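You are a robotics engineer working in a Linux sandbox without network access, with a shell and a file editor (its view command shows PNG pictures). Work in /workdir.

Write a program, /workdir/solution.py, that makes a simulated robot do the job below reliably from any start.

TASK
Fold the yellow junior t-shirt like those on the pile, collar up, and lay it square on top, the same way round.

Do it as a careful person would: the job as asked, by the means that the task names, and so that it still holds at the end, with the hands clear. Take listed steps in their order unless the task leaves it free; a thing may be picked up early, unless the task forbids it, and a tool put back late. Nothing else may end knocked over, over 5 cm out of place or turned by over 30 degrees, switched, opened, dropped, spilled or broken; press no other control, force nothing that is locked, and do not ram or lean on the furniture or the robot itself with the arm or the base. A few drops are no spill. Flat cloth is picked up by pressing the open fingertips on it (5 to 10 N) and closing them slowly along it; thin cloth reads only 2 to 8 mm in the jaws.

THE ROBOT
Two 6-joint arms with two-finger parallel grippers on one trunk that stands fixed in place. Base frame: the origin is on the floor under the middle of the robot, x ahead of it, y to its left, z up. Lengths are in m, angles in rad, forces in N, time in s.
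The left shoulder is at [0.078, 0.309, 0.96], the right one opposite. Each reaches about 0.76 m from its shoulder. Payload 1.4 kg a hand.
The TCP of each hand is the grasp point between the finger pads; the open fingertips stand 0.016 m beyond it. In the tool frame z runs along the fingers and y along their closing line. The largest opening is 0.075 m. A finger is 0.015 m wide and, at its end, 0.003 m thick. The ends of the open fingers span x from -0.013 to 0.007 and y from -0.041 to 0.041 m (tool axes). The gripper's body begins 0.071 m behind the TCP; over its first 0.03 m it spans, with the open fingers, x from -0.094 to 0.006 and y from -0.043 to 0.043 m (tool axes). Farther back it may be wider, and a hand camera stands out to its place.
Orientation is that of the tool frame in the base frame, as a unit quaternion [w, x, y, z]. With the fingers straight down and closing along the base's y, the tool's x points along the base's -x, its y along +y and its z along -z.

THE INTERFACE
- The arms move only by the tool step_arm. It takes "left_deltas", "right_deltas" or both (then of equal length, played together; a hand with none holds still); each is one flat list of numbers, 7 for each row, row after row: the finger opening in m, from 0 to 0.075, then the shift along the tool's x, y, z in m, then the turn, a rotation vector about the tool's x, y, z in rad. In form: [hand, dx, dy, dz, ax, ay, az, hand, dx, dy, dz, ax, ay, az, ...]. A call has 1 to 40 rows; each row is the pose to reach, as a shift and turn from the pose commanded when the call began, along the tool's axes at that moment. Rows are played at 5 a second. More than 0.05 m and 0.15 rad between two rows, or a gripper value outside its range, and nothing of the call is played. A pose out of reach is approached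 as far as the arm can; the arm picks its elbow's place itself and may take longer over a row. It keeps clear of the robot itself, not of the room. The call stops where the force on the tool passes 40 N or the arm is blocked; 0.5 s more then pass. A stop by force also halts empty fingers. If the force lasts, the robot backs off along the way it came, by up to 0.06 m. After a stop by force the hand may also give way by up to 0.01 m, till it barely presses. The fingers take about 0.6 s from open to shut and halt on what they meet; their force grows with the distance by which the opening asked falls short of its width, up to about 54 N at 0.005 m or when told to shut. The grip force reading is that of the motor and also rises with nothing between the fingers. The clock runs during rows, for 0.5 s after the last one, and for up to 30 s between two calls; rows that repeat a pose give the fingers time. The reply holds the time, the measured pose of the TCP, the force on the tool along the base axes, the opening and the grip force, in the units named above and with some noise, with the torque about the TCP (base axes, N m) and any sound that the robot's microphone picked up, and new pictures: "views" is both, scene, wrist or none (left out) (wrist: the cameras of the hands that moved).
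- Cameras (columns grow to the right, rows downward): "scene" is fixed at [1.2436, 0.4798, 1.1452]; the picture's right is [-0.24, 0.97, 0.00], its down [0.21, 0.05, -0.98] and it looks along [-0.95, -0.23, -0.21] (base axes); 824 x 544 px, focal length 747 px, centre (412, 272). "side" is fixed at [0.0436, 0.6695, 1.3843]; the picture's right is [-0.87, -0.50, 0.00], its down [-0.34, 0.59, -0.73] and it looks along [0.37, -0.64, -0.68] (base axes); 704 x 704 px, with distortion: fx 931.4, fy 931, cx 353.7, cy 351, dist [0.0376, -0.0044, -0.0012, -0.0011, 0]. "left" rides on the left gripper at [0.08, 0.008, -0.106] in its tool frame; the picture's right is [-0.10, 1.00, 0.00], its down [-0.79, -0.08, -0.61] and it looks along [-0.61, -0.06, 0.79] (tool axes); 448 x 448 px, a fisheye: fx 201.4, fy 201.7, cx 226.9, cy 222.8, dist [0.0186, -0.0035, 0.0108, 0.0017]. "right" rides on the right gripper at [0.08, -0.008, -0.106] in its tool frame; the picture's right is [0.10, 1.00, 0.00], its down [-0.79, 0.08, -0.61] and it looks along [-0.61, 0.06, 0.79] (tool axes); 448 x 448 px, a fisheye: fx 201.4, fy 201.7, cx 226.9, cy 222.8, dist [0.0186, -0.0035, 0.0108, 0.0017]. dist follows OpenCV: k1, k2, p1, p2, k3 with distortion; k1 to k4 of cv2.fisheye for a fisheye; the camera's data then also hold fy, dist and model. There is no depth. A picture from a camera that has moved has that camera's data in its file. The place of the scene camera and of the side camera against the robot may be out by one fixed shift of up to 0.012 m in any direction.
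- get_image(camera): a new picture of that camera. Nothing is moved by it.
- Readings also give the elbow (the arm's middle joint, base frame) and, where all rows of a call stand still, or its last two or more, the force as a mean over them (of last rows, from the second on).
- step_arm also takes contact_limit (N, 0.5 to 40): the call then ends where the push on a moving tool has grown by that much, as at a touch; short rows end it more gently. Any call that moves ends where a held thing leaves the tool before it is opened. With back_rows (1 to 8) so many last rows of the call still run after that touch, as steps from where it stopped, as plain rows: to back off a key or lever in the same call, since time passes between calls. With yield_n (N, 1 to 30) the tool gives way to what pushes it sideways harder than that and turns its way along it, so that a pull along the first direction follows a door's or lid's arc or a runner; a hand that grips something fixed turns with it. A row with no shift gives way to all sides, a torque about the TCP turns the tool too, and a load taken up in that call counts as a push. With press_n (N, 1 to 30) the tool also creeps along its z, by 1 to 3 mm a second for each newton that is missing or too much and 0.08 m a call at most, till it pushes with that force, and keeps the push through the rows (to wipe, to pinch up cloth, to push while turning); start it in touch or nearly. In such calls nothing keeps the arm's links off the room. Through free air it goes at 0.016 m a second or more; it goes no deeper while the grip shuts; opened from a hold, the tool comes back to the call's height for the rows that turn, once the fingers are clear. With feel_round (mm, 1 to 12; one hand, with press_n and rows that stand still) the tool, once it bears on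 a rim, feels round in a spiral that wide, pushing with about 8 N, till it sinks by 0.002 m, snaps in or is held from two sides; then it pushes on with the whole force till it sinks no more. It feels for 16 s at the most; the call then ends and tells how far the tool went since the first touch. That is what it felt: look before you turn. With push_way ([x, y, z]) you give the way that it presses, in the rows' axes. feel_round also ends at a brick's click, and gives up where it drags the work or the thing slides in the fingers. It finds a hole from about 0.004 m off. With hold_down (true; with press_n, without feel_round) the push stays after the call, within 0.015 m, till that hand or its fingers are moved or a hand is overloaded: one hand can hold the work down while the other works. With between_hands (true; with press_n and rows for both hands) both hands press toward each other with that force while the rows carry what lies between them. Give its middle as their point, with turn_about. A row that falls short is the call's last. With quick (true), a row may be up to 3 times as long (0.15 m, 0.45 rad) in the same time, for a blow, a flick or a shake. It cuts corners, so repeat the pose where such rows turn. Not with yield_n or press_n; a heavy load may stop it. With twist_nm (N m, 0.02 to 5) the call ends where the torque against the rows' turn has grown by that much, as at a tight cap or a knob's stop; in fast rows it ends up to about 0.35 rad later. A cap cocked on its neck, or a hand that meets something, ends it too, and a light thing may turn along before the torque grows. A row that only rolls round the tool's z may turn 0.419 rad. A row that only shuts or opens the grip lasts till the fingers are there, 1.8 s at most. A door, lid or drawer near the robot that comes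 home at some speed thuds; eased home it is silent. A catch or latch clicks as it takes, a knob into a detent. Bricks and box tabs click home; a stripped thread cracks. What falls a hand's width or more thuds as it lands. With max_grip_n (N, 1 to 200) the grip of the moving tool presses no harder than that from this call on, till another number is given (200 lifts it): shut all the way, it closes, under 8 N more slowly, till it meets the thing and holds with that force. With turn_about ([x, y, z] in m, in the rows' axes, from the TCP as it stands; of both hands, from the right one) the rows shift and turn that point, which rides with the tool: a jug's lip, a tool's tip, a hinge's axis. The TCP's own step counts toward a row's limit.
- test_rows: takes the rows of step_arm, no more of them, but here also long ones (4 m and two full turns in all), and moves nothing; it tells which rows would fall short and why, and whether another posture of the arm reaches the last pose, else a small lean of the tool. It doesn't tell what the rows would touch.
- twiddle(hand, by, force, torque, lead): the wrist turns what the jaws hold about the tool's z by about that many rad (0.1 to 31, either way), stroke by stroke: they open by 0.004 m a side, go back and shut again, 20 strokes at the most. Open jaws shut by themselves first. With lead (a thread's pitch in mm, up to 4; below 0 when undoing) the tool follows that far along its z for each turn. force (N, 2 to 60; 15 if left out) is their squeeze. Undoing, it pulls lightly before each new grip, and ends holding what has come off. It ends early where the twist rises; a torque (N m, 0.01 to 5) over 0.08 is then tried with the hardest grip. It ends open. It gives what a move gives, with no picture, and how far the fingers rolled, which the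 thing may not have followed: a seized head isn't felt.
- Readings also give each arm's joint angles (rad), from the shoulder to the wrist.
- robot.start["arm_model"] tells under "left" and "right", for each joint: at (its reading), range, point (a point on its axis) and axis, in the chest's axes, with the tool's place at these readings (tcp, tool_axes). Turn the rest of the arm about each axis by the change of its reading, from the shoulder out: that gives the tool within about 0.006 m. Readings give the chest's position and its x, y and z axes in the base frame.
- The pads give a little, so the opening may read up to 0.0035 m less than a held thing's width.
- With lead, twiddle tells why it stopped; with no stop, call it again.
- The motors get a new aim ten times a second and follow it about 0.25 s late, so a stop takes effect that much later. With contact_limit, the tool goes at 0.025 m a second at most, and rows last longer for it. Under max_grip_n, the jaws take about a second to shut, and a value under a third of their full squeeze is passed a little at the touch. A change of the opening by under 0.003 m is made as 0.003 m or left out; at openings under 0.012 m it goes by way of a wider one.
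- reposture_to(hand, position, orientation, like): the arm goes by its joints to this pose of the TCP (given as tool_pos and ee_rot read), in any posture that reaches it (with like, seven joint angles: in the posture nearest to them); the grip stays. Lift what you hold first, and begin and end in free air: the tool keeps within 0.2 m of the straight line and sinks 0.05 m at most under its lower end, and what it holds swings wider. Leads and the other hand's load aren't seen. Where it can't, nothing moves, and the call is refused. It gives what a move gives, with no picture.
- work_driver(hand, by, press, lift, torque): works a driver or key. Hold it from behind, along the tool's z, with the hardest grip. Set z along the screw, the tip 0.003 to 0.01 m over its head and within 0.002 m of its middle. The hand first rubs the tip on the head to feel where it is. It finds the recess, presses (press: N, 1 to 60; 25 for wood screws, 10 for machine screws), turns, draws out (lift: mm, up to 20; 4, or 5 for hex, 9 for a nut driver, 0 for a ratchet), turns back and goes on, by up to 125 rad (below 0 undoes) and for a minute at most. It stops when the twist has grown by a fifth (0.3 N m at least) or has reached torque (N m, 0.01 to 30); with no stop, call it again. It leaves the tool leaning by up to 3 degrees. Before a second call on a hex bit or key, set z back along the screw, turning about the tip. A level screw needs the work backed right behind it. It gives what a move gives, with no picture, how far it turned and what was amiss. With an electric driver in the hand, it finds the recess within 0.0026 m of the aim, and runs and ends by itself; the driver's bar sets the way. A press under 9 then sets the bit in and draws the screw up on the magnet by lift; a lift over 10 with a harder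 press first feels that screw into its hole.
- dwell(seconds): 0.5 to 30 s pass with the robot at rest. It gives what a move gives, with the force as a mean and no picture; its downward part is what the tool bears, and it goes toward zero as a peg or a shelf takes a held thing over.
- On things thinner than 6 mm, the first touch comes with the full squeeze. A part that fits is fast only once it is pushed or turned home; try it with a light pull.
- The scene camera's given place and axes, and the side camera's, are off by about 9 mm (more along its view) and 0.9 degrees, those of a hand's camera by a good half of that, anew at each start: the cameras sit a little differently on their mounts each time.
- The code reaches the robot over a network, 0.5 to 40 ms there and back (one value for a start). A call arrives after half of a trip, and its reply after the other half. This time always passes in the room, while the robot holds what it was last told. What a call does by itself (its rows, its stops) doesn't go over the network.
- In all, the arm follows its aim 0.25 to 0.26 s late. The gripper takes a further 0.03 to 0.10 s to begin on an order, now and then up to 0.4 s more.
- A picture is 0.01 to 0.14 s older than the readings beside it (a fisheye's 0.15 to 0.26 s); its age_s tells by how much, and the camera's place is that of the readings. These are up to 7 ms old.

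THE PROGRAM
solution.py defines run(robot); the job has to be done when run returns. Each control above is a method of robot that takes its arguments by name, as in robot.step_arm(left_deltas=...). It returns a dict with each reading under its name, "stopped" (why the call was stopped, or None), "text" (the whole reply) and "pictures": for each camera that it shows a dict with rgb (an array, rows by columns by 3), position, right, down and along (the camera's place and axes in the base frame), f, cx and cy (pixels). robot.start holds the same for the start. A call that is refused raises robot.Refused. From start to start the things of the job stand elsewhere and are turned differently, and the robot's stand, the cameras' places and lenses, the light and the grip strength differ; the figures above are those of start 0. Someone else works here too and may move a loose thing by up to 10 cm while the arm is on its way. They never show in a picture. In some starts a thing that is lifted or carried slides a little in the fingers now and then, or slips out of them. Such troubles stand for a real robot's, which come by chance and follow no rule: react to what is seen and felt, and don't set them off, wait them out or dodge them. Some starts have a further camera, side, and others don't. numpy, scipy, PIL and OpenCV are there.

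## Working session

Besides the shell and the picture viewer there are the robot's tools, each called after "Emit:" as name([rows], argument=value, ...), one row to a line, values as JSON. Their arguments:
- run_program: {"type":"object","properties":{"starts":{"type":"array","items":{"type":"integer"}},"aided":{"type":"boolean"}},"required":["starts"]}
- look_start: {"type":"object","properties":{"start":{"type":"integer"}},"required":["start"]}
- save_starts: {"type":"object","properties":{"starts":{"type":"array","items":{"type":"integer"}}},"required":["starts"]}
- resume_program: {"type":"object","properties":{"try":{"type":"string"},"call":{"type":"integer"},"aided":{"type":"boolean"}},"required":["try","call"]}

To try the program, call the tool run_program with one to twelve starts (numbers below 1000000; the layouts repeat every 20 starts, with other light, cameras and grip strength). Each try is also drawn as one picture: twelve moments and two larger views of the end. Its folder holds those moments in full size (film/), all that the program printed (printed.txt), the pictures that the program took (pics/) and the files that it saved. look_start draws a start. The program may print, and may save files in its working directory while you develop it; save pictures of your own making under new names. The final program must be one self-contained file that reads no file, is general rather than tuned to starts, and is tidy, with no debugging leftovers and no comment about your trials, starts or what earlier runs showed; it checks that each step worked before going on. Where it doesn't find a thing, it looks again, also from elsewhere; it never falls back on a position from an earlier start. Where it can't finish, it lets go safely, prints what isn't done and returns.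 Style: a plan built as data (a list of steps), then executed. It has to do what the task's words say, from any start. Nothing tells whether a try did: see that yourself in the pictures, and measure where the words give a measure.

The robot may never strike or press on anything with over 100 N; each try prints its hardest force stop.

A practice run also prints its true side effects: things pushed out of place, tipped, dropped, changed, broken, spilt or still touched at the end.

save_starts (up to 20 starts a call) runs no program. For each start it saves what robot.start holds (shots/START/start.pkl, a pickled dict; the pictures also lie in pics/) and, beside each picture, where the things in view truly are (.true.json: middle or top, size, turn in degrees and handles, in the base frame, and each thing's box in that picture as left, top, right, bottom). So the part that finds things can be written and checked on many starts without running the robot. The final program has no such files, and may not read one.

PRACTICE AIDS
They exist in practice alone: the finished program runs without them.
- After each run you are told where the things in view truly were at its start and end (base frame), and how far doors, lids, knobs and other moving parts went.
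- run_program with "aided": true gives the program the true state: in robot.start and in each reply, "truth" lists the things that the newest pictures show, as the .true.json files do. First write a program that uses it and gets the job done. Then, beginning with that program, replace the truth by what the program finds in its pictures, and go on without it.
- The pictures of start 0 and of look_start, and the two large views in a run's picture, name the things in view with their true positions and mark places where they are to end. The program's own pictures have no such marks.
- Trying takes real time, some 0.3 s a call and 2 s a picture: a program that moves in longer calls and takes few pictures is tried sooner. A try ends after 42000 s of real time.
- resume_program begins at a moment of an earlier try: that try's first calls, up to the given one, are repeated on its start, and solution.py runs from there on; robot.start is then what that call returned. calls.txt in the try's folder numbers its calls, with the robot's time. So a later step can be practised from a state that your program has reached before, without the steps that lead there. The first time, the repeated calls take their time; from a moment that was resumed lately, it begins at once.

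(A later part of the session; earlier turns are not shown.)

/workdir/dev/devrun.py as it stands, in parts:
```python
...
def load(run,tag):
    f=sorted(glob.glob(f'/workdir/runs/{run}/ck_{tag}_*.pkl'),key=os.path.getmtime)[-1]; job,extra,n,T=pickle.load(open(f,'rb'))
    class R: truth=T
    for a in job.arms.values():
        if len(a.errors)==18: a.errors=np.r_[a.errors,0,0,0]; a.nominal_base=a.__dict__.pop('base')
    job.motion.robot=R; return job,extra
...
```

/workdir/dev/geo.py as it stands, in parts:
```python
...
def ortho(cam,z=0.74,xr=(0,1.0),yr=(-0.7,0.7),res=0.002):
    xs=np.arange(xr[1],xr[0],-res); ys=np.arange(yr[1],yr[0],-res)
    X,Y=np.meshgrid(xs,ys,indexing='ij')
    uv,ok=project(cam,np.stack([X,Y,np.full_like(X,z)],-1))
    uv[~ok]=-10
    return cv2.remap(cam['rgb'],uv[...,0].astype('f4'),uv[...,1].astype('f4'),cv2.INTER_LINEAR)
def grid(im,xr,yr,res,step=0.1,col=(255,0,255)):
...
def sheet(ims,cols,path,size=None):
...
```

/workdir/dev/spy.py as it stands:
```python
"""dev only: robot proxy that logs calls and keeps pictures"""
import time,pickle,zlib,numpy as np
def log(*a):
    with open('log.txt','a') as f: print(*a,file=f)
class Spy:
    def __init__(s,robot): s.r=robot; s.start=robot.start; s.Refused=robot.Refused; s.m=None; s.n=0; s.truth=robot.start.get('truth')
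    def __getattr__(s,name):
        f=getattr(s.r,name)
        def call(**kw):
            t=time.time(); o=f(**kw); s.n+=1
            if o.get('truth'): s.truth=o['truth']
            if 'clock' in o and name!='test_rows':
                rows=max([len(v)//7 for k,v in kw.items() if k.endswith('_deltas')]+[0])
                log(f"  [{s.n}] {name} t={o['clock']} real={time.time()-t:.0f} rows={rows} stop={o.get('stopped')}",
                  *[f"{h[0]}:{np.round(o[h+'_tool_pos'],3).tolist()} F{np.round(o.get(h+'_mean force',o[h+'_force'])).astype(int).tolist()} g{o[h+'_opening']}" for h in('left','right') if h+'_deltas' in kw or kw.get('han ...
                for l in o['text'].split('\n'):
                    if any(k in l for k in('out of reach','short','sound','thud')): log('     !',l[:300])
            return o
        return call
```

View /workdir/v/s.png

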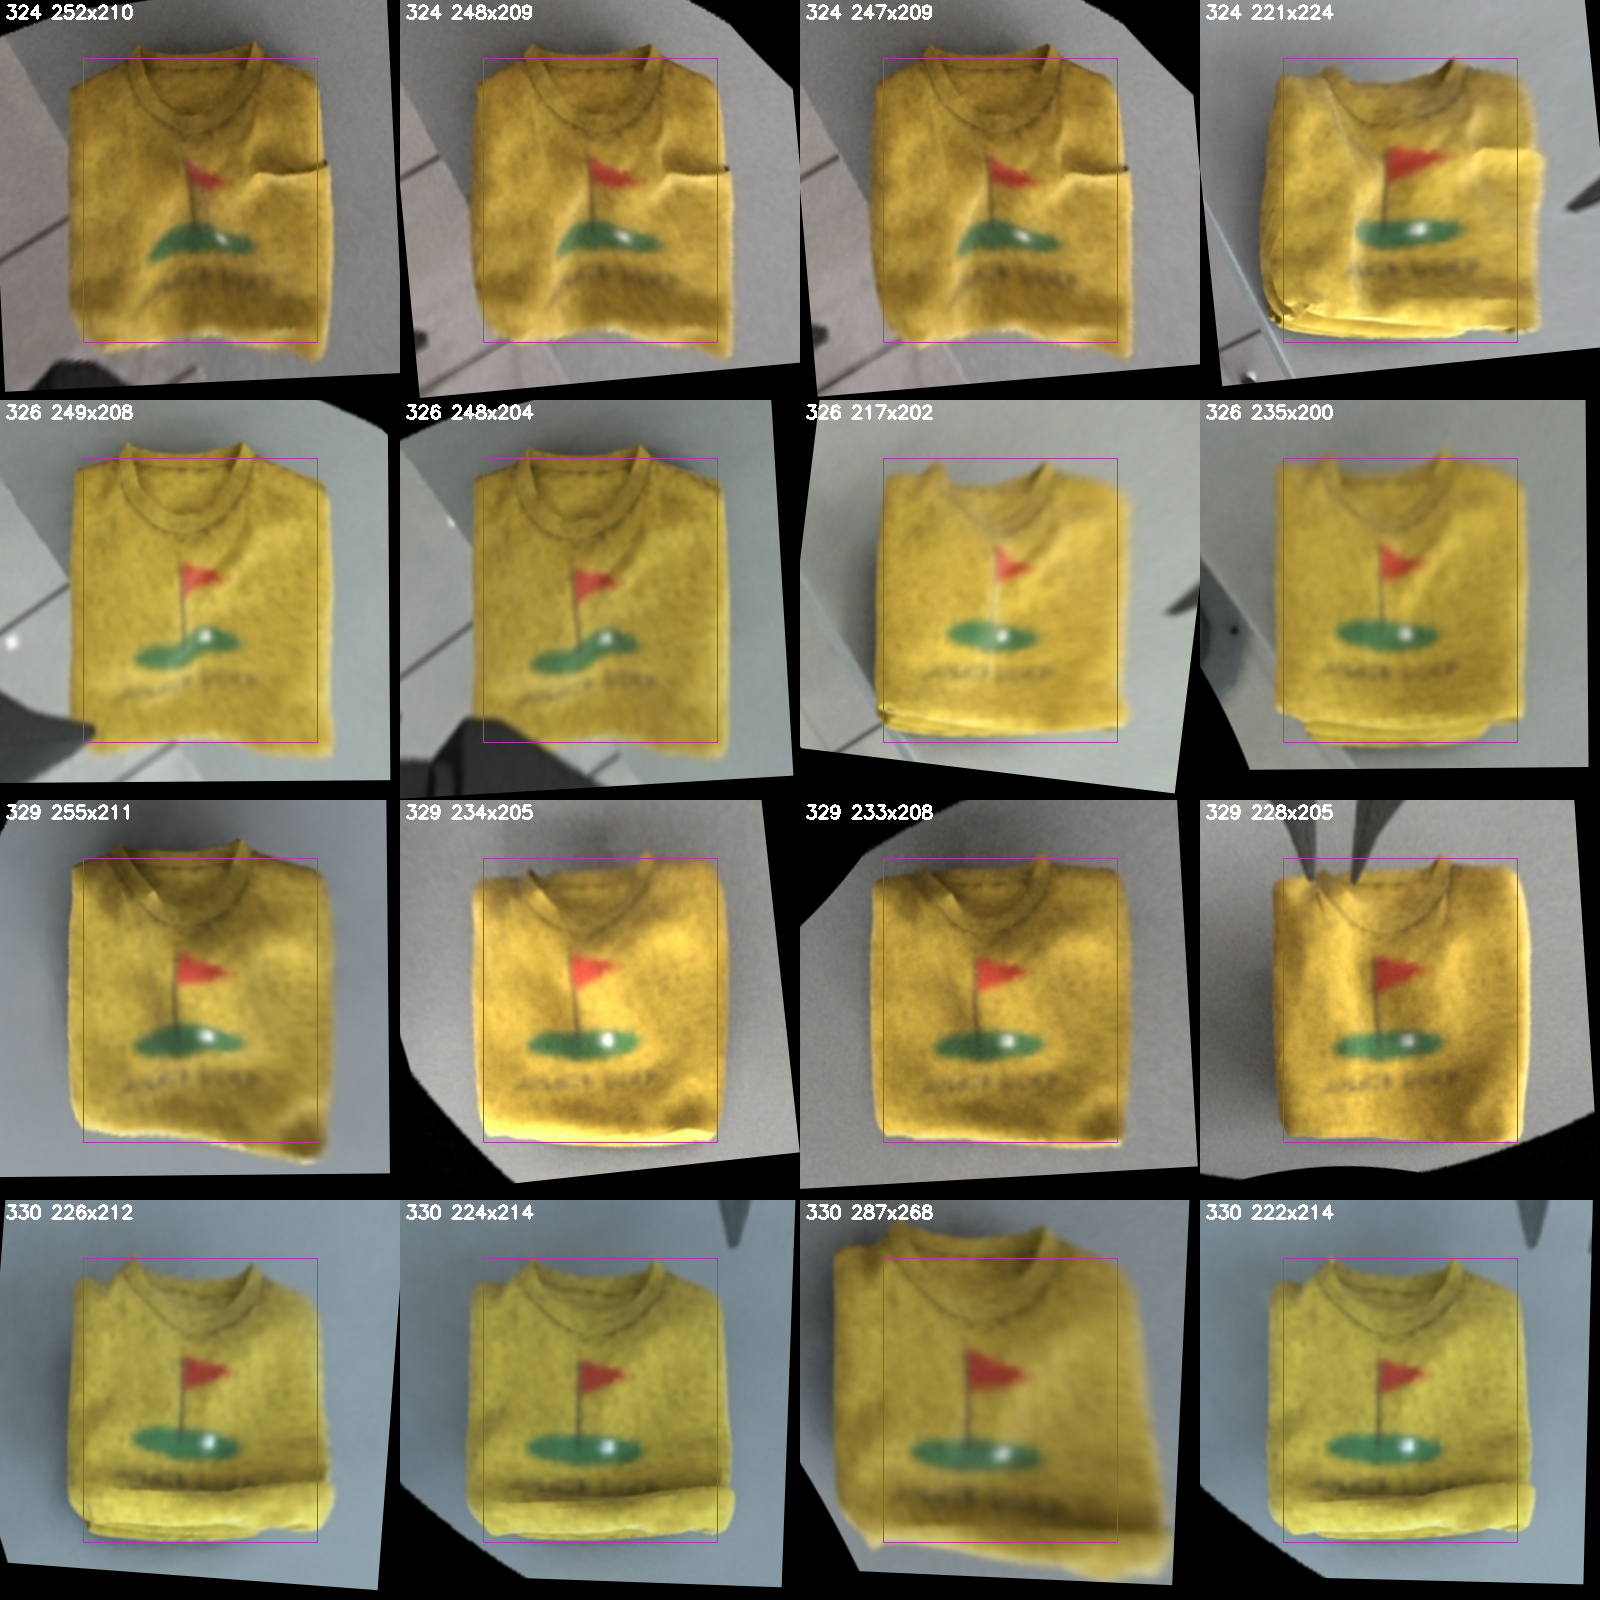

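```bash
cd /workdir; ls runs/110_start320/pics/*.png | xargs -n1 basename | tr '\n' ' '; echo; cat dev/geo.py | head -80; cat dev/devrun.py; cat dev/driver.py
```

```text
000_left.png 000_right.png 000_scene.png 000_side.png 001_left.png 001_right.png 002_left.png 002_right.png 004_left.png 004_right.png 005_left.png 005_right.png 007_left.png 007_right.png 008_left.png 008_right.png 010_left.png 010_right.png 011_left.png 011_right.png 013_left.png 013_right.png 014_left.png 014_right.png 016_left.png 016_right.png 017_left.png 017_right.png 038_left.png 038_right.png 056_left.png 056_right.png 073_left.png 073_right.png 090_left.png 090_right.png 107_left.png 107_right.png 124_left.png 124_right.png 140_left.png 140_right.png 157_left.png 157_right.png 158_left.png 158_right.png 160_left.png 160_right.png 187_left.png 187_right.png 189_left.png 189_right.png 202_left.png 202_right.png 204_left.png 204_right.png 205_left.png 205_right.png 216_left.png 216_right.png 217_left.png 217_right.png 231_left.png 231_right.png 232_left.png 232_right.png 233_left.png 233_right.png 249_left.png 249_right.png 265_left.png 265_right.png 281_left.png 281_right.png 296_left.png 296_right.png 312_left.png 312_right.png 328_left.png 328_right.png 329_left.png 329_right.png 330_left.png 330_right.png 331_left.png 331_right.png 332_left.png 332_right.png 335_left.png 335_right.png 336_left.png 336_right.png 337_left.png 337_right.png 353_left.png 353_right.png 368_left.png 368_right.png 384_left.png 384_right.png 400_left.png 400_right.png 416_left.png 416_right.png 417_left.png 417_right.png 418_left.png 418_right.png 427_left.png 427_right.png 429_left.png 429_right.png 441_left.png 441_right.png 442_left.png 442_right.png 454_left.png 454_right.png 455_left.png 455_right.png 456_left.png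 456_right.png 469_left.png 469_right.png 470_left.png 470_right.png 471_left.png 471_right.png 487_left.png 487_right.png 502_left.png 502_right.png 518_left.png 518_right.png 533_left.png 533_right.png 549_left.png 549_right.png 564_left.png 564_right.png 565_left.png 565_right.png 566_left.png 566_right.png 567_left.png 567_right.png 568_left.png 568_right.png 570_left.png 570_right.png 571_left.png 571_right.png 573_left.png 573_right.png 587_left.png 587_right.png 601_left.png 601_right.png 617_left.png 617_right.png 632_left.png 632_right.png 633_left.png 633_right.png 634_left.png 634_right.png 644_left.png 644_right.png 645_left.png 645_right.png 653_left.png 653_right.png 654_left.png 654_right.png 655_left.png 655_right.png 656_left.png 656_right.png 658_left.png 658_right.png 660_left.png 660_right.png 661_left.png 661_right.png 662_left.png 662_right.png 664_left.png 664_right.png 665_left.png 665_right.png 666_left.png 666_right.png 667_left.png 667_right.png 684_left.png 684_right.png 685_left.png 685_right.png 686_left.png 686_right.png 688_left.png 688_right.png 690_left.png 690_right.png 691_left.png 691_right.png 692_left.png 692_right.png 693_left.png 693_right.png 695_left.png 695_right.png 696_left.png 696_right.png 697_left.png 697_right.png 698_left.png 698_right.png 
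import numpy as np, cv2, json, pickle, glob
from PIL import Image
def project(cam, P):
    P=np.asarray(P,float)
    d=P-np.asarray(cam['position'])
    x=d@np.asarray(cam['right']); y=d@np.asarray(cam['down']); z=d@np.asarray(cam['along'])
    f=cam['f']; fy=cam.get('fy',f)
    if cam.get('model')=='fisheye':
        r=np.hypot(x,y)+1e-12; th=np.arctan2(r,z); k=cam['dist']; t2=th*th
        td=th*(1+t2*(k[0]+t2*(k[1]+t2*(k[2]+t2*k[3]))))
        u=cam['cx']+f*td*x/r; v=cam['cy']+fy*td*y/r
        ok=th<1.13
    else:
        zz=np.maximum(z,1e-3); a=x/zz; b=y/zz
        ok=(z>0.01)&(a*a+b*b<1.2)
        if 'dist' in cam:
            k1,k2,p1,p2,k3=cam['dist']; r2=a*a+b*b; s=1+r2*(k1+r2*(k2+r2*k3))
            a,b=a*s+2*p1*a*b+p2*(r2+2*a*a), b*s+p1*(r2+2*b*b)+2*p2*a*b
        u=cam['cx']+f*a; v=cam['cy']+fy*b
    return np.stack([u,v],-1),ok
def load(path):
    cam=json.load(open(path[:-4]+'.json')); cam['rgb']=np.array(Image.open(path).convert('RGB')); return cam
def ortho(cam,z=0.74,xr=(0,1.0),yr=(-0.7,0.7),res=0.002):
    xs=np.arange(xr[1],xr[0],-res); ys=np.arange(yr[1],yr[0],-res)
    X,Y=np.meshgrid(xs,ys,indexing='ij')
    uv,ok=project(cam,np.stack([X,Y,np.full_like(X,z)],-1))
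    uv[~ok]=-10
    return cv2.remap(cam['rgb'],uv[...,0].astype('f4'),uv[...,1].astype('f4'),cv2.INTER_LINEAR)
def grid(im,xr,yr,res,step=0.1,col=(255,0,255)):
    im=im.copy()
    for x in np.arange(np.ceil(xr[0]/step)*step,xr[1]+1e-6,step):
        for y in np.arange(np.ceil(yr[0]/step)*step,yr[1]+1e-6,step):
            cv2.drawMarker(im,(int(round((yr[1]-y)/res)),int(round((xr[1]-x)/res))),col,cv2.MARKER_CROSS,5,1)
        cv2.putText(im,'%.1f'%x,(2,int((xr[1]-x)/res)+4),0,0.35,(255,255,255),1)
    for y in np.arange(np.ceil(yr[0]/step)*step,yr[1]+1e-6,step):
        cv2.putText(im,'%.1f'%y,(int((yr[1]-y)/res)-10,10),0,0.35,(255,255,255),1)
    return im
def sheet(ims,cols,path,size=None):
    if size: ims=[cv2.resize(i,(size,int(round(size*i.shape[0]/i.shape[1]))),interpolation=cv2.INTER_AREA if i.shape[1]>size else cv2.INTER_CUBIC) for i in ims]
    h=max(i.shape[0] for i in ims); w=max(i.shape[1] for i in ims)
    W=np.zeros((h*((len(ims)+cols-1)//cols),w*cols,3),np.uint8)
    for k,i in enumerate(ims):
        if i.ndim==2: i=np.dstack([i]*3)
        W[k//cols*h:k//cols*h+i.shape[0],k%cols*w:k%cols*w+i.shape[1]]=i
    Image.fromarray(W).save(path)
"""dev only: checkpoints and logging around the job"""
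import sys,os,glob,pickle,copyreg,time,traceback; sys.path.insert(0,'/workdir/dev')
import main
from main import *
from spy import Spy,log
np.set_printoptions(precision=3,suppress=True,linewidth=200)
def P(p): return '(%.3f %.3f %.0f)'%(*p.middle[:2],np.degrees(wrap(p.heading)))
def truth(job):
    T=job.motion.robot.truth or []
    sh=[t for t in T if t['name'].startswith('yellow')]; pl=sorted([t for t in T if t['name'].startswith('folded')],key=lambda t:-t['centre'][2])
    return (sh[0] if sh else None),(Place(at(pl[0]['centre'],0),rad(pl[0]['yaw']+90)) if pl else None)
class Pk(pickle.Pickler):
    def __init__(s,f,keep): super().__init__(f); s.keep=keep
    def reducer_override(s,o):
        if isinstance(o,Spy): return (type(None),())
        if isinstance(o,View) and not any(o is k for k in s.keep): return (copyreg._reconstructor,(View,object,None),{k:v for k,v in o.__dict__.items() if k not in('rgb','clear','yellow','red','green')})
        return NotImplemented
def key(r): return '%.1f_%.3f_%.3f'%(r['clock'],r['left_tool_pos'][0],r['right_tool_pos'][1])
def save(job,tag,extra=None,keep=8):
    r=job.motion.reply; job.motion.reply={k:v for k,v in r.items() if k!='pictures'}
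    with open(f'ck_{tag}_{key(r)}.pkl','wb') as f: Pk(f,job.calibration.views[-keep:]).dump((job,extra,job.motion.robot.n,job.motion.robot.truth))
    job.motion.reply=r; log(f'== CK {tag} call {job.motion.robot.n} t={r["clock"]}')
def start(robot):
    spy=Spy(robot)
    if robot.start['clock']==0: return Job(spy),None
    s=os.getcwd().split('_start')[1]; c=[]
    for f in glob.glob(f'/workdir/runs/*_start{s}/ck_*.pkl'):
        t,x,y=map(float,f[:-4].split('_')[-3:]); c.append((abs(t-robot.start['clock'])*.002+abs(x-robot.start['left_tool_pos'][0])+abs(y-robot.start['right_tool_pos'][1]),-os.path.getmtime(f),f))
    d,_,f=min(c); job,extra,spy.n,_=pickle.load(open(f,'rb')); log('resumed',f,d)
    job.motion.robot=spy; job.motion.reply=robot.start
    return job,extra
def load(run,tag):
    f=sorted(glob.glob(f'/workdir/runs/{run}/ck_{tag}_*.pkl'),key=os.path.getmtime)[-1]; job,extra,n,T=pickle.load(open(f,'rb'))
    class R: truth=T
    for a in job.arms.values():
        if len(a.errors)==18: a.errors=np.r_[a.errors,0,0,0]; a.nominal_base=a.__dict__.pop('base')
    job.motion.robot=R; return job,extra
def L(job): return [(*t['centre'][:2],(t['yaw']+270)%360-180) for t in sorted([t for t in job.motion.robot.truth if t['name'].startswith('folded')],key=lambda t:-t['centre'][2])]
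def layers(job): return ' '.join('(%.3f %.3f %.0f)'%l for l in L(job))

def brief(job):
    sh,_=truth(job)
    return 'open %.2f hem %s sleeves %s neck %s'%(sh['lies_open'],*[np.array(sh['own_corners'])[k:k+2].tolist() for k in(0,2)],sh['neck'])+' corners %s top %s'%(sh['corners'],sh['top_z']) if sh else '-'
def hook(job,tag):
    if tag=='hang': job.motion.robot.get_image(camera='scene'); job.motion.robot.get_image(camera='right')
    elif tag=='setback': job.motion.robot.get_image(camera='scene'); return
    elif tag=='pushed': log('  pile',P(job.pile),'true',layers(job)); return
    else: log('  truth',brief(job),'pile',P(job.pile),layers(job))
    job.count=getattr(job,'count',0)+1; save(job,tag+(str(job.count) if tag=='hang' else ''),keep=4)
Job.log=Motion.log=staticmethod(log); Job.hook=hook

def steps(job,*names):
    try:
        for n in names: log('>>',n); getattr(job,n)()
        log('>> done')
    except Exception as e:
        log('>> FAILED',repr(e),traceback.format_exc()[-600:])
    import resource; log('mem',resource.getrusage(0).ru_maxrss//1024,'cpu',round(time.process_time()))
def number(): return int(os.getcwd().split('_start')[1].split('_')[0])

def go(job,first=0):
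    job.__dict__.setdefault('failures',0)
    try: execute(job,first); log('>> done')
    except Exception as e: log('>> CRASH',repr(e),traceback.format_exc()[-900:])
    log('  final',brief(job),layers(job))

def snap(m):
    for c in HANDS: m.robot.get_image(camera=c)
def closeups():
    take,lg=Job.take,Motion.let_go
    def take2(s,*a,**k): take(s,*a,**k); snap(s.motion)
    def let_go(m,hands,*a): snap(m); lg(m,hands,*a); snap(m)
    Job.take=take2; Motion.let_go=let_go

def lay(job,path,film=False,speed=.11,width=.16,lean=20,**kw):
    """from the 'hang' checkpoint of the last fold"""
    m=job.motion; mid=(m.pose('left').tip+m.pose('right').tip)/2; u=unit(job.pile.heading)
    goal=Place(job.pile.middle+((mid-job.pile.middle)@u)*u,job.pile.heading)
    W=[waypoints(Laying(width,lean,PILE_TOP,[p[:3]],(0,0),0),crosswise(Place(goal.middle+(p[3] if len(p)>3 else 0)*u,goal.heading)))[0] for p in path]
    for part in ([[w] for w in W] if film else [W]):
        job.carry(part,speed=speed,exact=True,**kw)
        if film:
            m.robot.get_image(camera='scene')
            log('   at',*[np.round((m.arms[h].pose(m.reached(h)).tip-at(job.pile.middle,PILE_TOP))@turn(2,job.pile.heading-np.pi/2),3) for h in HANDS],*[np.round(np.degrees(np.arcsin(m.pose(h).frame[:,2]@unit(job.pile.heading-np.pi/2)))) for h in HANDS])
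    m.let_go(HANDS,.025); job.middle,job.top_print=job.pile.middle,(np.zeros(3),0.); job.inspect()
def runno(): return int(os.path.basename(os.getcwd()).split('_')[0])
def report(m,paths):
    for h,(p,f) in paths.items():
        w=bearing(p.tip[1]-p.tip[0]); T=[t for t in m.trace if t[0]==h]; e=np.array([t[1]-t[2] for t in T])
        W=bearing(np.array([f[max(1,min(k,5))] for k in range(7)])) if len(paths)==1 else np.full(7,w)
        ends=Pusher.FINGERTIPS@p.frame[3].T; lead=ends[(ends@unit(W[3])).argmax()]; z=p.frame[3][:,2]; I=lambda v:np.round(np.asarray(v)).astype(int).tolist()
        log('    how',dict(z=I(e[:6,2]*1e3),al=I((e*unit(W)).sum(1)[:6]*1e3),lead=I((lead[2]-ends[:,2].min())*1e3),tilt=I(np.degrees(np.arctan2(z@unit(W[3]),-z[2]))),lean=I(np.degrees(np.arctan2(z@unit(W[3]+np.pi/2),-z[2]))),cam=I(np.degrees(wrap(bearing(-p.frame[3][:,0]*-1)-W[3]))),end=I(T[5][1][:2]*1e3)))
Motion.report=report

def lay2(job,path=None,film=False,speed=.11,back=0.,**kw):
    """from the 'hang' checkpoint of the last fold, with the stops after the first"""
    m=job.motion; mid=(m.pose('left').tip+m.pose('right').tip)/2; u=unit(job.pile.heading)
    goal=Place(job.pile.middle+((mid-job.pile.middle)@u-.005-back)*u,job.pile.heading)
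    W=waypoints(ON_PILE._replace(path=path or ON_PILE.path[1:],**kw),crosswise(goal))
    for part in ([[w] for w in W] if film else [W]):
        job.carry(part,speed=speed,exact=True)
        if film:
            m.robot.get_image(camera=film)
            log('   at',*[np.round((m.arms[h].pose(m.reached(h)).tip-at(job.pile.middle,PILE_TOP))@turn(2,job.pile.heading-np.pi/2),3) for h in HANDS],*[np.round(np.degrees(np.arcsin(m.pose(h).frame[:,2]@unit(job.pile.heading-np.pi/2)))) for h in HANDS])
    m.let_go(HANDS,.025); job.middle,job.top_print=job.pile.middle,(np.zeros(3),0.); job.inspect()
import sys; sys.path.insert(0,'/workdir/dev')
from devrun import *
def run(robot):
    job,_=start(robot); go(job)
```

```bash
cd /workdir; cat src/c_view.py src/d_find.py
```

```text
# ---------------------------------------------------------------- the hand cameras

class Lens:
    """A hand camera: its fisheye and where it rides on the hand."""

    JAWS = 0.015  # pictures are taken at this opening
    # The outline of the own gripper in the picture.
    GRIPPER = np.array([[200, 187], [250, 187], [264, 214], [305, 258], [318, 295], [345, 315], [347, 358],
                        [305, 380], [310, 448], [150, 448], [155, 382], [116, 358], [114, 318], [140, 292],
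                        [150, 258], [188, 215]])

    def __init__(self, picture, hand):
        self.centre, self.focal = np.array([picture["cx"], picture["cy"]]), np.array([picture["f"], picture["fy"]])
        self.distortion = [*picture["dist"][::-1], 1]
        axes = Rotation.from_matrix(np.column_stack([picture[k] for k in ("right", "down", "along")])).as_matrix()
        self.mount = Pose((picture["position"] - hand.tip) @ hand.frame, hand.frame.T @ axes)
        self.sight = self.rays(np.indices(picture["rgb"].shape[:2])[::-1].transpose(1, 2, 0))
        self.clear = cv2.fillPoly((self.sight[..., 2] > np.cos(1.09)).astype(np.uint8), [self.GRIPPER], 0)

    def bend(self, angle):
        return angle * np.polyval(self.distortion, angle ** 2)

    def rays(self, pixels):
        """Unit rays in the camera's axes."""
        flat = (pixels - self.centre) / self.focal
        seen = length(flat)[..., None] + 1e-12
        angles = np.linspace(0, 1.4, 400)
        angle = np.interp(seen, self.bend(angles), angles)
        return np.concatenate([np.sin(angle) * flat / seen, np.cos(angle)], -1)

    def pixels(self, rays):
        radius = length(rays[..., :2])[..., None] + 1e-12
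        angle = np.minimum(np.arctan2(radius, rays[..., 2:]), 1.6)
        return self.bend(angle) * rays[..., :2] / radius * self.focal + self.centre

    def vantages(self, arm, points, over):
        """Postures for a look at the points from above a spot, with the cost of each."""
        shifts = np.arange(-0.15, 0.16, 0.05)
        yaw, tilt, x, y, z = combinations(rad(np.arange(-90, 91, 30)), rad(np.arange(-15, 61, 15)),
                                          shifts, shifts, [1.04, 1.09, 1.14])
        heading = bearing(over - arm.base)
        places = at(over, 0) + np.column_stack([x, y, z])
        frames = downward(heading + yaw, tilt, heading)
        tips = places - frames @ self.mount.tip
        q, _, freedom = arm.postures(tips, frames)
        pixels = self.pixels((points - places[:, None]) @ frames @ self.mount.frame)
        depth = cv2.distanceTransform(np.pad(self.clear, 1), cv2.DIST_L2, 3)[1:-1, 1:-1]
        shown = np.minimum(1, cv2.remap(depth, pixels.astype(np.float32), None, cv2.INTER_LINEAR) / 20).mean(1)
        fault = 40 * np.maximum(0, 0.15 - freedom) + 100 * np.maximum(0, TRAVEL - tips[:, 2])
        return q, 3 * (1 - shown) + 12 * (x ** 2 + y ** 2) + z - 1 + 0.02 * yaw ** 2 + fault


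class View:
    """A picture from a hand camera, with the camera's true place."""

    def __init__(self, hand, lens, rgb, readings, arms):
        self.hand, self.lens, self.rgb, self.q = hand, lens, rgb, readings[hand]
        self.weight = arms[hand].weight(self.q)
        tip, frame = arms[hand].pose(self.q)
        self.position, self.axes = tip + frame @ lens.mount.tip, frame @ lens.mount.frame
        self.clear = self.unobstructed(readings, arms)
        self.yellow, self.red, self.green = self.colours()

    def pixels(self, points):
        return self.lens.pixels((points - self.position) @ self.axes)

    def sample(self, image, points):
        """The image's values where the points (a grid of them) appear."""
        return cv2.remap(image.astype(np.float32), self.pixels(points).astype(np.float32), None, cv2.INTER_LINEAR)

    def ground(self, pixels, z):
        """The points at height z that the pixels show."""
        rays = self.lens.rays(np.asarray(pixels, float)) @ self.axes.T
        return self.position + rays * (z - self.position[2]) / np.minimum(rays[..., 2:], -1e-3)

    def unobstructed(self, readings, arms):
        """The pixels that show neither the lens's rim nor the robot's arms."""
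        clear = self.lens.clear > 0
        arm, q = arms[other(self.hand)], readings[other(self.hand)]
        for centre, radius in zip(arm.balls(q + arm.errors[:6]), Arm.BALLS[:, 4] + 0.025):
            local = (centre - self.position) @ self.axes
            distance = np.linalg.norm(local)
            clear &= self.lens.sight @ local < np.sqrt(max(distance ** 2 - radius ** 2, 0))
        return clear

    def colours(self):
        """Masks of the shirts and of the red and the green of their print, with the colour cast taken out."""
        rgb = cv2.GaussianBlur(self.rgb, (0, 0), 0.7).astype(np.float32) + 4
        below = self.clear & (self.lens.sight @ self.axes[2] < -0.4)
        pale = below & (rgb.min(-1) > 0.7 * rgb.max(-1))
        grey = np.median(rgb[pale], axis=0) if pale.sum() > 500 else np.full(3, 128.0)
        red, green, blue = np.moveaxis(rgb / grey, -1, 0)
        strongest = np.maximum(red, green)
        limit = np.where(rgb.max(-1) > 250, 0.85, 0.62)
        yellow = self.clear & (strongest > 0.16) & ((blue < limit * strongest) | (red < 0.88 * green))
        holes, _ = ndimage.label(ndimage.binary_fill_holes(yellow) & ~yellow)
        yellow |= (np.bincount(holes.ravel()) < 200)[holes]
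        inner = ndimage.binary_erosion(yellow)
        tone = np.log(red / green)
        tone -= np.median(tone[inner & below]) if (inner & below).sum() > 500 else 0.18
        return yellow, inner & (tone > 0.27), inner & (tone < -0.19)

    def landmarks(self):
        """Rays and descriptors of landmarks, and whether each belongs to the room rather than a shirt."""
        grey = cv2.createCLAHE(2, (4, 4)).apply(cv2.cvtColor(self.rgb, cv2.COLOR_RGB2GRAY))
        points, looks = cv2.SIFT_create(700, contrastThreshold=0.02).detectAndCompute(grey, self.clear.astype(np.uint8))
        pixels = np.array([point.pt for point in points]).reshape(-1, 2) - 0.25
        looks = np.sqrt(looks / looks.sum(1, keepdims=True)) if points else np.zeros((0, 128))
        near_cloth = ndimage.binary_dilation(self.yellow, iterations=8)
        return self.lens.rays(pixels), looks, ~near_cloth[tuple(pixels.astype(int).T[::-1])]


def shared_landmarks(first, second, landmarks):
    """Pairs of rays under which two views see the same landmarks."""
    (rays, looks, _), (other_rays, other_looks, _) = landmarks[first], landmarks[second]
    if min(len(rays), len(other_rays)) < 6:
        return np.zeros((0, 2, 3))
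    likeness = looks @ other_looks.T
    index, partner = np.arange(len(likeness)), likeness.argmax(1)
    mutual = likeness.argmax(0)[partner] == index
    best = likeness[index, partner]
    likeness[index, partner] = 0
    pairs = np.stack([rays, other_rays[partner]], 1)
    baseline = second.position - first.position
    miss = (np.cross(baseline, pairs[:, 0] @ first.axes.T) * (pairs[:, 1] @ second.axes.T)).sum(1)
    good = mutual & (1 - best < 0.55 * (1 - likeness.max(1))) & (abs(miss) < 0.16 * length(baseline))
    return pairs[good][:50] if good.sum() >= 6 and length(baseline) > 0.04 else pairs[:0]


def fingertip_ray(views):
    """The ray to the point between the fingertips, which stay dark in all pictures of one camera."""
    left, top = 186, 170
    lit = np.percentile([view.rgb[top:top + 62, left:left + 80].max(-1) for view in views], 80, axis=0)
    lit = cv2.resize(lit, None, fx=4, fy=4, interpolation=cv2.INTER_CUBIC)
    labels, count = ndimage.label(lit < (np.percentile(lit[-50:], 20) + np.percentile(lit[:100], 25)) / 2)
    if count < 2:
        return None
    ends = []
    for label in np.argsort(np.bincount(labels.ravel())[1:])[-2:] + 1:
        rows, columns = np.nonzero(labels == label)
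        ends.append([columns[rows < rows.min() + 16].mean(), rows.min()])
    ends = (np.array(ends) + 0.5) / 4 - 0.5 + [left, top]
    return views[0].lens.rays(ends.mean(0)) if 18 < abs(ends[0, 0] - ends[1, 0]) < 34 else None


class Calibration:
    """Finds the arms' errors from landmarks that several pictures share."""

    EDGE = np.array([0.010, 0.0, 0.0])  # the fingertips' edge that the camera sees, from their middle

    def __init__(self, arms):
        self.arms = arms
        self.views = []
        self.landmarks = {}
        self.links = np.zeros((0, 2), int)
        self.rays = np.zeros((0, 2, 3))
        self.fingertips = {}
        self.ties = []

    def forget_shirts(self):
        """Drop the landmarks on the shirts, which may have moved since."""
        self.landmarks = {view: [part[marks[2]] for part in marks] for view, marks in self.landmarks.items()}

    def add(self, view):
        self.landmarks[view] = view.landmarks()
        for number, earlier in enumerate(self.views):
            pairs = shared_landmarks(earlier, view, self.landmarks)
            self.rays = np.concatenate([self.rays, pairs])
            self.links = np.concatenate([self.links, np.tile([number, len(self.views)], (len(pairs), 1))])
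        self.views.append(view)

    def tie(self, views, pixels, z):
        """Note that these pixels all show one point on the level z."""
        if len(views) > 1:
            self.ties.append(([self.views.index(view) for view in views],
                              np.array([view.lens.rays(pixel) for view, pixel in zip(views, pixels)]), z))

    def cameras(self, errors, views):
        """Places and axes of the cameras under these errors, and how far the fingertips are misread."""
        places, axes, offsets = np.zeros((len(views), 3)), np.zeros((len(views), 3, 3)), np.zeros((len(views), 3))
        for hand, own in zip(HANDS, errors.reshape(2, -1)):
            index = [i for i, view in enumerate(views) if view.hand == hand]
            if index:
                q, weight = np.array([views[i].q for i in index]), np.array([views[i].weight for i in index])
                mount = views[index[0]].lens.mount
                tip, tool = self.arms[hand].pose(q + own[:6] + own[6:12] * weight)
                places[index] = tip + tool @ (mount.tip + own[15:18]) + own[18:] - self.arms[hand].errors[18:]
                axes[index] = tool @ spin(own[12:15]) @ mount.frame
                offsets[index] = tip + own[18:] - self.arms[hand].pose(q).tip
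        return places, axes, offsets

    def misses(self, places, axes):
        """By what angle each pair of rays fails to meet."""
        rays = np.einsum("nkij,nkj->nki", axes[self.links], self.rays)
        normals = np.cross((places[self.links[:, 1]] - places[self.links[:, 0]])[:, None], rays)
        return (normals[:, 0] * rays[:, 1]).sum(1) / np.sqrt((normals ** 2).sum((1, 2)) + 1e-9)

    def tie_misses(self, places, axes):
        """By what angles the rays to each tied point pass it."""
        misses = [np.zeros(0)]
        for index, rays, z in self.ties:
            rays = np.einsum("nij,nj->ni", axes[index], rays)
            ranges = (z - places[index, 2:]) / rays[:, 2:]
            point = np.average(places[index] + ranges * rays, axis=0, weights=ranges[:, 0] ** -4)
            misses.append((np.cross(rays, point - places[index]) / ranges).ravel())
        return np.concatenate(misses)

    def fingertip_misses(self, errors):
        """By how far each camera's ray to its own fingertips passes them."""
        misses = []
        for hand, own in zip(HANDS, errors.reshape(2, -1)):
            mount, ray = self.fingertips[hand]
            if ray is not None:
                misses.extend(np.cross(spin(own[12:15]) @ mount.frame @ ray, self.EDGE - mount.tip - own[15:18]))
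        return np.array(misses)

    def fit(self, tolerances=(0.06, 0.03, 0.015, 0.008, 0.006, 0.005, 0.005)):
        usual, spread = np.tile(Arm.USUAL, 2), np.tile(Arm.SPREAD, 2)
        for hand in HANDS:
            if hand not in self.fingertips:
                views = [view for view in self.views if view.hand == hand]
                self.fingertips[hand] = views[0].lens.mount, fingertip_ray(views)

        def residuals(errors):
            places, axes, offsets = self.cameras(errors, self.views)
            return np.r_[self.misses(places, axes) / 0.005, self.tie_misses(places, axes) / 0.002,
                         offsets.ravel() / 0.004 / np.sqrt(len(offsets)),
                         self.fingertip_misses(errors) / 0.0007, (errors - usual) / spread]

        errors = np.concatenate([self.arms[hand].errors for hand in HANDS])
        matched = len(self.links)
        tied = matched + sum(rays.size for _, rays, _ in self.ties)
        for tolerance in tolerances:
            now = residuals(errors)
            slopes = np.array([residuals(errors + 1e-4 * step) - now for step in np.diag(spread)]) / 1e-4
            trust = np.ones(len(now))
            trust[:matched] = (1 + (now[:matched] * 0.005 / tolerance) ** 2) ** -2
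            trust[matched:tied] = 1 / (1 + abs(now[matched:tied]) * 0.002 / tolerance)
            errors = errors - spread * np.linalg.solve((slopes * trust) @ slopes.T, (slopes * trust) @ now)
        for hand, own in zip(HANDS, errors.reshape(2, -1)):
            self.arms[hand].errors = own
        self.place(self.views)

    def place(self, views):
        errors = np.concatenate([self.arms[hand].errors for hand in HANDS])
        for view, position, axes, _ in zip(views, *self.cameras(errors, views)):
            view.position, view.axes = position, axes
# ---------------------------------------------------------------- finding things

def disc(radius):
    return np.hypot(*np.mgrid[-radius:radius + 1, -radius:radius + 1]) < radius + 0.5


class Plot:
    """A square grid on the table, for pictures from above."""

    def __init__(self, middle, reach, cell):
        self.middle, self.cell = at(middle, 0), cell
        steps = np.arange(-reach, reach + cell / 2, cell)
        self.points = self.middle + np.stack(np.meshgrid(steps, steps, [0.0], indexing="ij"), -1)[:, :, 0]

    def seen(self, views, images, z):
        """Each view's image on the level z; not a number where that view is blocked."""
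        points = self.points + z * UP
        return np.array([np.where(view.sample(view.clear, points) > 0.99, view.sample(image, points), np.nan)
                         for view, image in zip(views, images)])

    def cloth(self, views, z):
        """The cells on the level z that look yellow from everywhere."""
        seen = self.seen(views, [view.yellow for view in views], z)
        return (seen > 0.5).any(0) & ~(seen <= 0.5).any(0)


class Outline:
    """The convex outline of points on the table."""

    def __init__(self, points):
        self.edges = ConvexHull(np.asarray(points)[:, :2]).equations

    def depth(self, points):
        """How far points lie inside; below zero, outside."""
        return -(points[..., :2] @ self.edges[:, :2].T + self.edges[:, 2]).max(-1)


def find_table(views, pile):
    """The table top: the rectangle round the area about the shirts that looks smooth from all sides."""
    plot = Plot(pile, 1.0, 0.005)
    logs = plot.seen(views, [np.log(view.rgb.mean(-1) + 8) for view in views], TABLE)
    slopes = np.sort(np.hypot(*np.gradient(ndimage.gaussian_filter(logs, (0, 1, 1), truncate=2), axis=(1, 2))), 0)
    slope = np.take_along_axis(slopes, np.isfinite(slopes).sum(0)[None] // 2 % len(views), 0)[0]
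    near, ahead = length(plot.points - plot.middle) < 0.45, plot.points[..., 0] > 0.17
    labels, _ = ndimage.label(ndimage.binary_opening(ahead & (slope < 3 * np.nanpercentile(slope[near], 20)), disc(6)))
    top = labels == np.bincount(labels[near & (labels > 0)]).argmax()
    top |= plot.cloth(views, TABLE) & near & ahead & (length(plot.points - plot.middle) < 0.16)
    return Outline(cv2.boxPoints(cv2.minAreaRect(plot.points[top][:, :2].astype(np.float32))))


def rectangle(place, back, front, half_width):
    """Points round a rectangle about a place, or about many."""
    along, across = combinations([back, (back + front) / 2, front], [-half_width, 0, half_width])
    offsets = np.column_stack([along, across, np.zeros(9)])
    return np.asarray(place.middle)[..., None, :] + offsets @ turn(2, -np.asarray(place.heading))


def pile_points(place):
    return rectangle(place, -HALF[0], *HALF)


Print = namedtuple("Print", "view flag green")  # a view, and the pixels of the flag and of the green under it


def blobs(view, mask, z, least, most):
    """The pixels that show the middles of the mask's patches whose area on the level z fits."""
    labels, count = ndimage.label(mask)
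    rim = ndimage.binary_dilation(~view.clear, iterations=3)
    for label, box in enumerate(ndimage.find_objects(labels), 1):
        rows, columns = np.array(np.nonzero(labels[box] == label)) + [[box[0].start], [box[1].start]]
        if len(rows) >= 6 and not rim[rows, columns].any():
            pixels = np.column_stack([columns, rows])
            points = view.ground(pixels, z)
            areas = abs(np.cross(view.ground(pixels + [1, 0], z) - points, view.ground(pixels + [0, 1], z) - points)[:, 2])
            if least < areas.sum() < most:
                yield view.pixels(areas @ points / areas.sum())


def prints(views, z, near, within):
    """Every sight of the shirts' print near a spot, taken to lie on the level z."""
    found = []
    for view in views:
        green = ndimage.binary_fill_holes(ndimage.binary_closing(view.green))
        greens = list(blobs(view, green, z, 0.0011, 0.0035))
        for flag in blobs(view, view.red, z, 0.0002, 0.0016):
            point = view.ground(flag, z)
            found += [Print(view, flag, spot) for spot in greens
                      if 0.046 < length(point - view.ground(spot, z)) < 0.07 and length(point - at(near, z)) < within]
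    return found


def place_of(sights, z):
    """Where a folded shirt lies, from sights of its print; near sights count most."""
    flags, greens = (np.array([sight.view.ground(sight[part], z) for sight in sights]) for part in (1, 2))
    weights = np.linalg.norm(flags - [sight.view.position for sight in sights], axis=1) ** -4.0
    flag, green = (np.average(points, axis=0, weights=weights) for points in (flags, greens))
    heading = bearing(flag - green) - bearing(FLAG - GREEN)
    return Place(at(flag - turn(2, heading) @ FLAG, 0), wrap(heading))


def agreeing(sights, z):
    """The largest group of sights that show the print at one place."""
    flags = np.array([sight.view.ground(sight.flag, z) for sight in sights]).reshape(-1, 3)
    close = np.linalg.norm(flags[:, None] - flags, axis=-1) < 0.045
    return [sight for sight, member in zip(sights, max(close, key=sum, default=[])) if member]


def relief(views, plot):
    """The height of the cloth on the pile: for each cell, the level on which the views' shading agrees best."""
    levels = PILE_TOP + np.arange(-0.016, 0.07, 0.002)
    shades = [np.log(view.rgb[..., :2].mean(-1) + 8) for view in views]
    scores = []
    for z in levels:
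        points, patterns = plot.points + z * UP, []
        for view, shade in zip(views, shades):
            pattern = view.sample(shade, points)
            pattern -= ndimage.gaussian_filter(pattern, 2)
            patterns.append(view.sample(view.yellow, points) * pattern / np.sqrt(ndimage.gaussian_filter(pattern ** 2, 2) + 1e-5))
        scores.append(np.sum(patterns, 0) ** 2 - np.sum(np.square(patterns), 0))
    scores = ndimage.gaussian_filter(np.array(scores), (0.8, 2.5, 2.5))
    heights = np.where(scores.max(0) > 1.4, levels[scores.argmax(0)], levels[0])
    return ndimage.grey_opening(ndimage.median_filter(heights, 7), footprint=disc(4))


def bulges(views, pile):
    """The spots where the shirt on the pile stands up, the highest first."""
    plot = Plot(pile.middle, 0.17, 0.002)
    excess = np.maximum(0, relief(views, plot) - PILE_TOP - 0.031)
    excess = ndimage.gaussian_filter(excess, 2) * (excess > 0) * (Outline(pile_points(pile)).depth(plot.points) > 0.012)
    spots = []
    while excess.any():
        spots.append(plot.points[np.unravel_index(excess.argmax(), excess.shape)])
        excess[length(plot.points - spots[-1]) < 0.045] = 0
    return spots


def rim(plot, cloth, step=0.002):
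    """Evenly spaced points round the largest patch, anticlockwise, as complex numbers."""
    cells = max(cv2.findContours(cloth.astype(np.uint8), cv2.RETR_EXTERNAL, cv2.CHAIN_APPROX_NONE)[0], key=len)[:, 0]
    points = ndimage.gaussian_filter1d(plot.points[cells[:, 1], cells[:, 0]] @ [1, 1j, 0], 1, mode="wrap")
    points = np.r_[points, points[0]]
    way = np.r_[0, np.cumsum(abs(np.diff(points)))]
    return np.interp(np.arange(0, way[-1], step), way, points)


def flat(number):
    """The point or direction on the table that a complex number stands for."""
    return np.stack([number.real, number.imag, 0 * number.real], -1)


def right_angles(points, step=0.002):
    """Where a rim makes a clean right angle: the corner, the ways of its long and short leg, and the misfit."""
    found = []
    for points, left in ((points, 1j), (points[::-1], -1j)):
        offsets = np.arange(-32, 20)
        ideal = np.where(offsets < 0, 1, left) * offsets * step
        parts = points[(np.arange(len(points))[:, None] + offsets) % len(points)]
        ways = np.exp(1j * np.angle(parts @ (ideal - ideal.mean()).conj()))
        corners = parts.mean(1) - ways * ideal.mean()
        misfits = np.sqrt((abs(parts - corners[:, None] - ways[:, None] * ideal) ** 2).mean(1))
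        best = (misfits == ndimage.minimum_filter1d(misfits, 21, mode="wrap")) & (misfits < 0.003)
        found += zip(corners[best], -ways[best], left * ways[best], misfits[best])
    return found


class Shape:
    """The loose shirt as seen from above."""

    def __init__(self, views, plot, table, pile):
        self.plot, self.table = plot, table
        room = (table.depth(plot.points) > -0.06) & (Outline(pile_points(pile)).depth(plot.points) < -0.012)
        labels, _ = ndimage.label(ndimage.binary_opening(plot.cloth(views, TABLE + 0.004) & room, disc(round(0.004 / plot.cell))))
        self.cloth = ndimage.binary_fill_holes(labels == 1 + np.bincount(labels.ravel(), minlength=2)[1:].argmax())
        self.area = self.cloth.sum() * plot.cell ** 2
        if self.area < 0.01:
            raise Setback("the loose shirt is not in sight")
        self.sights = ndimage.binary_dilation(self.cloth, iterations=25) & (
            plot.seen(views, [view.yellow for view in views], TABLE + 0.004) > 0.5)
        self.rim = rim(plot, self.cloth)
        self.middle = plot.points[self.cloth].mean(0)

    def cuff(self):
        """A corner that lies flat and looks square from most sides, and the ways of its long and short edge."""
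        found = [angle for sight in self.sights if (sight & self.cloth).sum() > 700
                 for angle in right_angles(rim(self.plot, sight)) if abs(angle[0] - self.rim).min() < 0.018]
        if not found:
            return None
        corners, longs, shorts, misfits = map(np.array, zip(*found))
        votes = ((abs(corners[:, None] - corners) < 0.02) & (abs(longs[:, None] - longs) < 0.3)
                 & (abs(shorts[:, None] - shorts) < 0.3)) / (1 + (misfits / 0.0012) ** 2)
        return [flat(np.average(part, weights=max(votes, key=sum))) for part in (corners, longs, shorts)]

    def end(self, heading):
        """The left and the right corner of the end that points against this heading."""
        points = flat(self.rim)
        along = points @ unit(heading)
        points = points[along < along.min() + 0.14]
        return [points[(points @ unit(heading + side * 0.75 * np.pi)).argmax()] for side in (1, -1)]

    def around(self, place):
        """The rim as seen from a place: ahead and to the left, as complex numbers."""
        return (self.rim - place.middle @ [1, 1j, 0]) * np.exp(-1j * place.heading)

    def squared(self, place):
        """The place, turned square to the shirt's straight edges behind it."""
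        points = self.around(place)
        slants = np.angle((np.roll(points, 15) - np.roll(points, -15)) ** 4) / 4
        edges = (points.real < -0.06) & (abs(slants) < 0.3) & (self.table.depth(flat(self.rim)) > 0.015)
        return Place(place.middle, place.heading + (np.median(slants[edges]) if edges.any() else 0))

    def span(self, place, band):
        """How far the shirt reaches back and ahead along a band through a place."""
        points = self.around(place)
        points = points[abs(points.imag) < band].real
        return (points.min(), points.max()) if len(points) else (0.0, 0.0)

    def covers(self, place, back, front, half_width):
        """The share that the shirt covers of a rectangle about a place, as far as that is on the table."""
        inside = Outline(rectangle(place, back, front, half_width)).depth(self.plot.points) > 0
        return self.cloth[inside & (self.table.depth(self.plot.points) > 0.015)].mean()

    def outermost(self, heading):
        points = flat(self.rim)
        return points[(points @ unit(heading)).argmax()]

    def outline(self):
        return Outline([self.outermost(way) for way in rad(np.arange(0, 360, 30))])

    def farthest(self, point):
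        points = flat(self.rim)
        return points[length(points - point).argmax()]
```

```bash
cd /workdir/dev; cat > orth.py <<'EOF'
#!/usr/bin/env python3
"""orth.py size rundir x y reach pic...: top views of raw pictures"""
import sys,geo
size,d,x,y,r=int(sys.argv[1]),sys.argv[2],*map(float,sys.argv[3:6]); ims=[]
import cv2,os
for p in sys.argv[6:]:
    c=geo.load(f'/workdir/runs/{d}/pics/{p}.png'); xr,yr=(x-r,x+r),(y-r,y+r); res=2*r/500
    im=geo.grid(geo.ortho(c,float(os.environ.get('Z',.745)),xr,yr,res),xr,yr,res); cv2.putText(im,p,(40,40),0,.7,(255,255,255),2); ims.append(im)
geo.sheet(ims,4,'/workdir/v/s.png',size)
EOF
rm -f ../v/s.png; python3 orth.py 380 110_start320 .52 .12 .33 202_left 216_left 217_right 231_left 232_right 330_left 331_right 441_left 454_left 455_right 469_left 567_left
```

```text
(no output)
```

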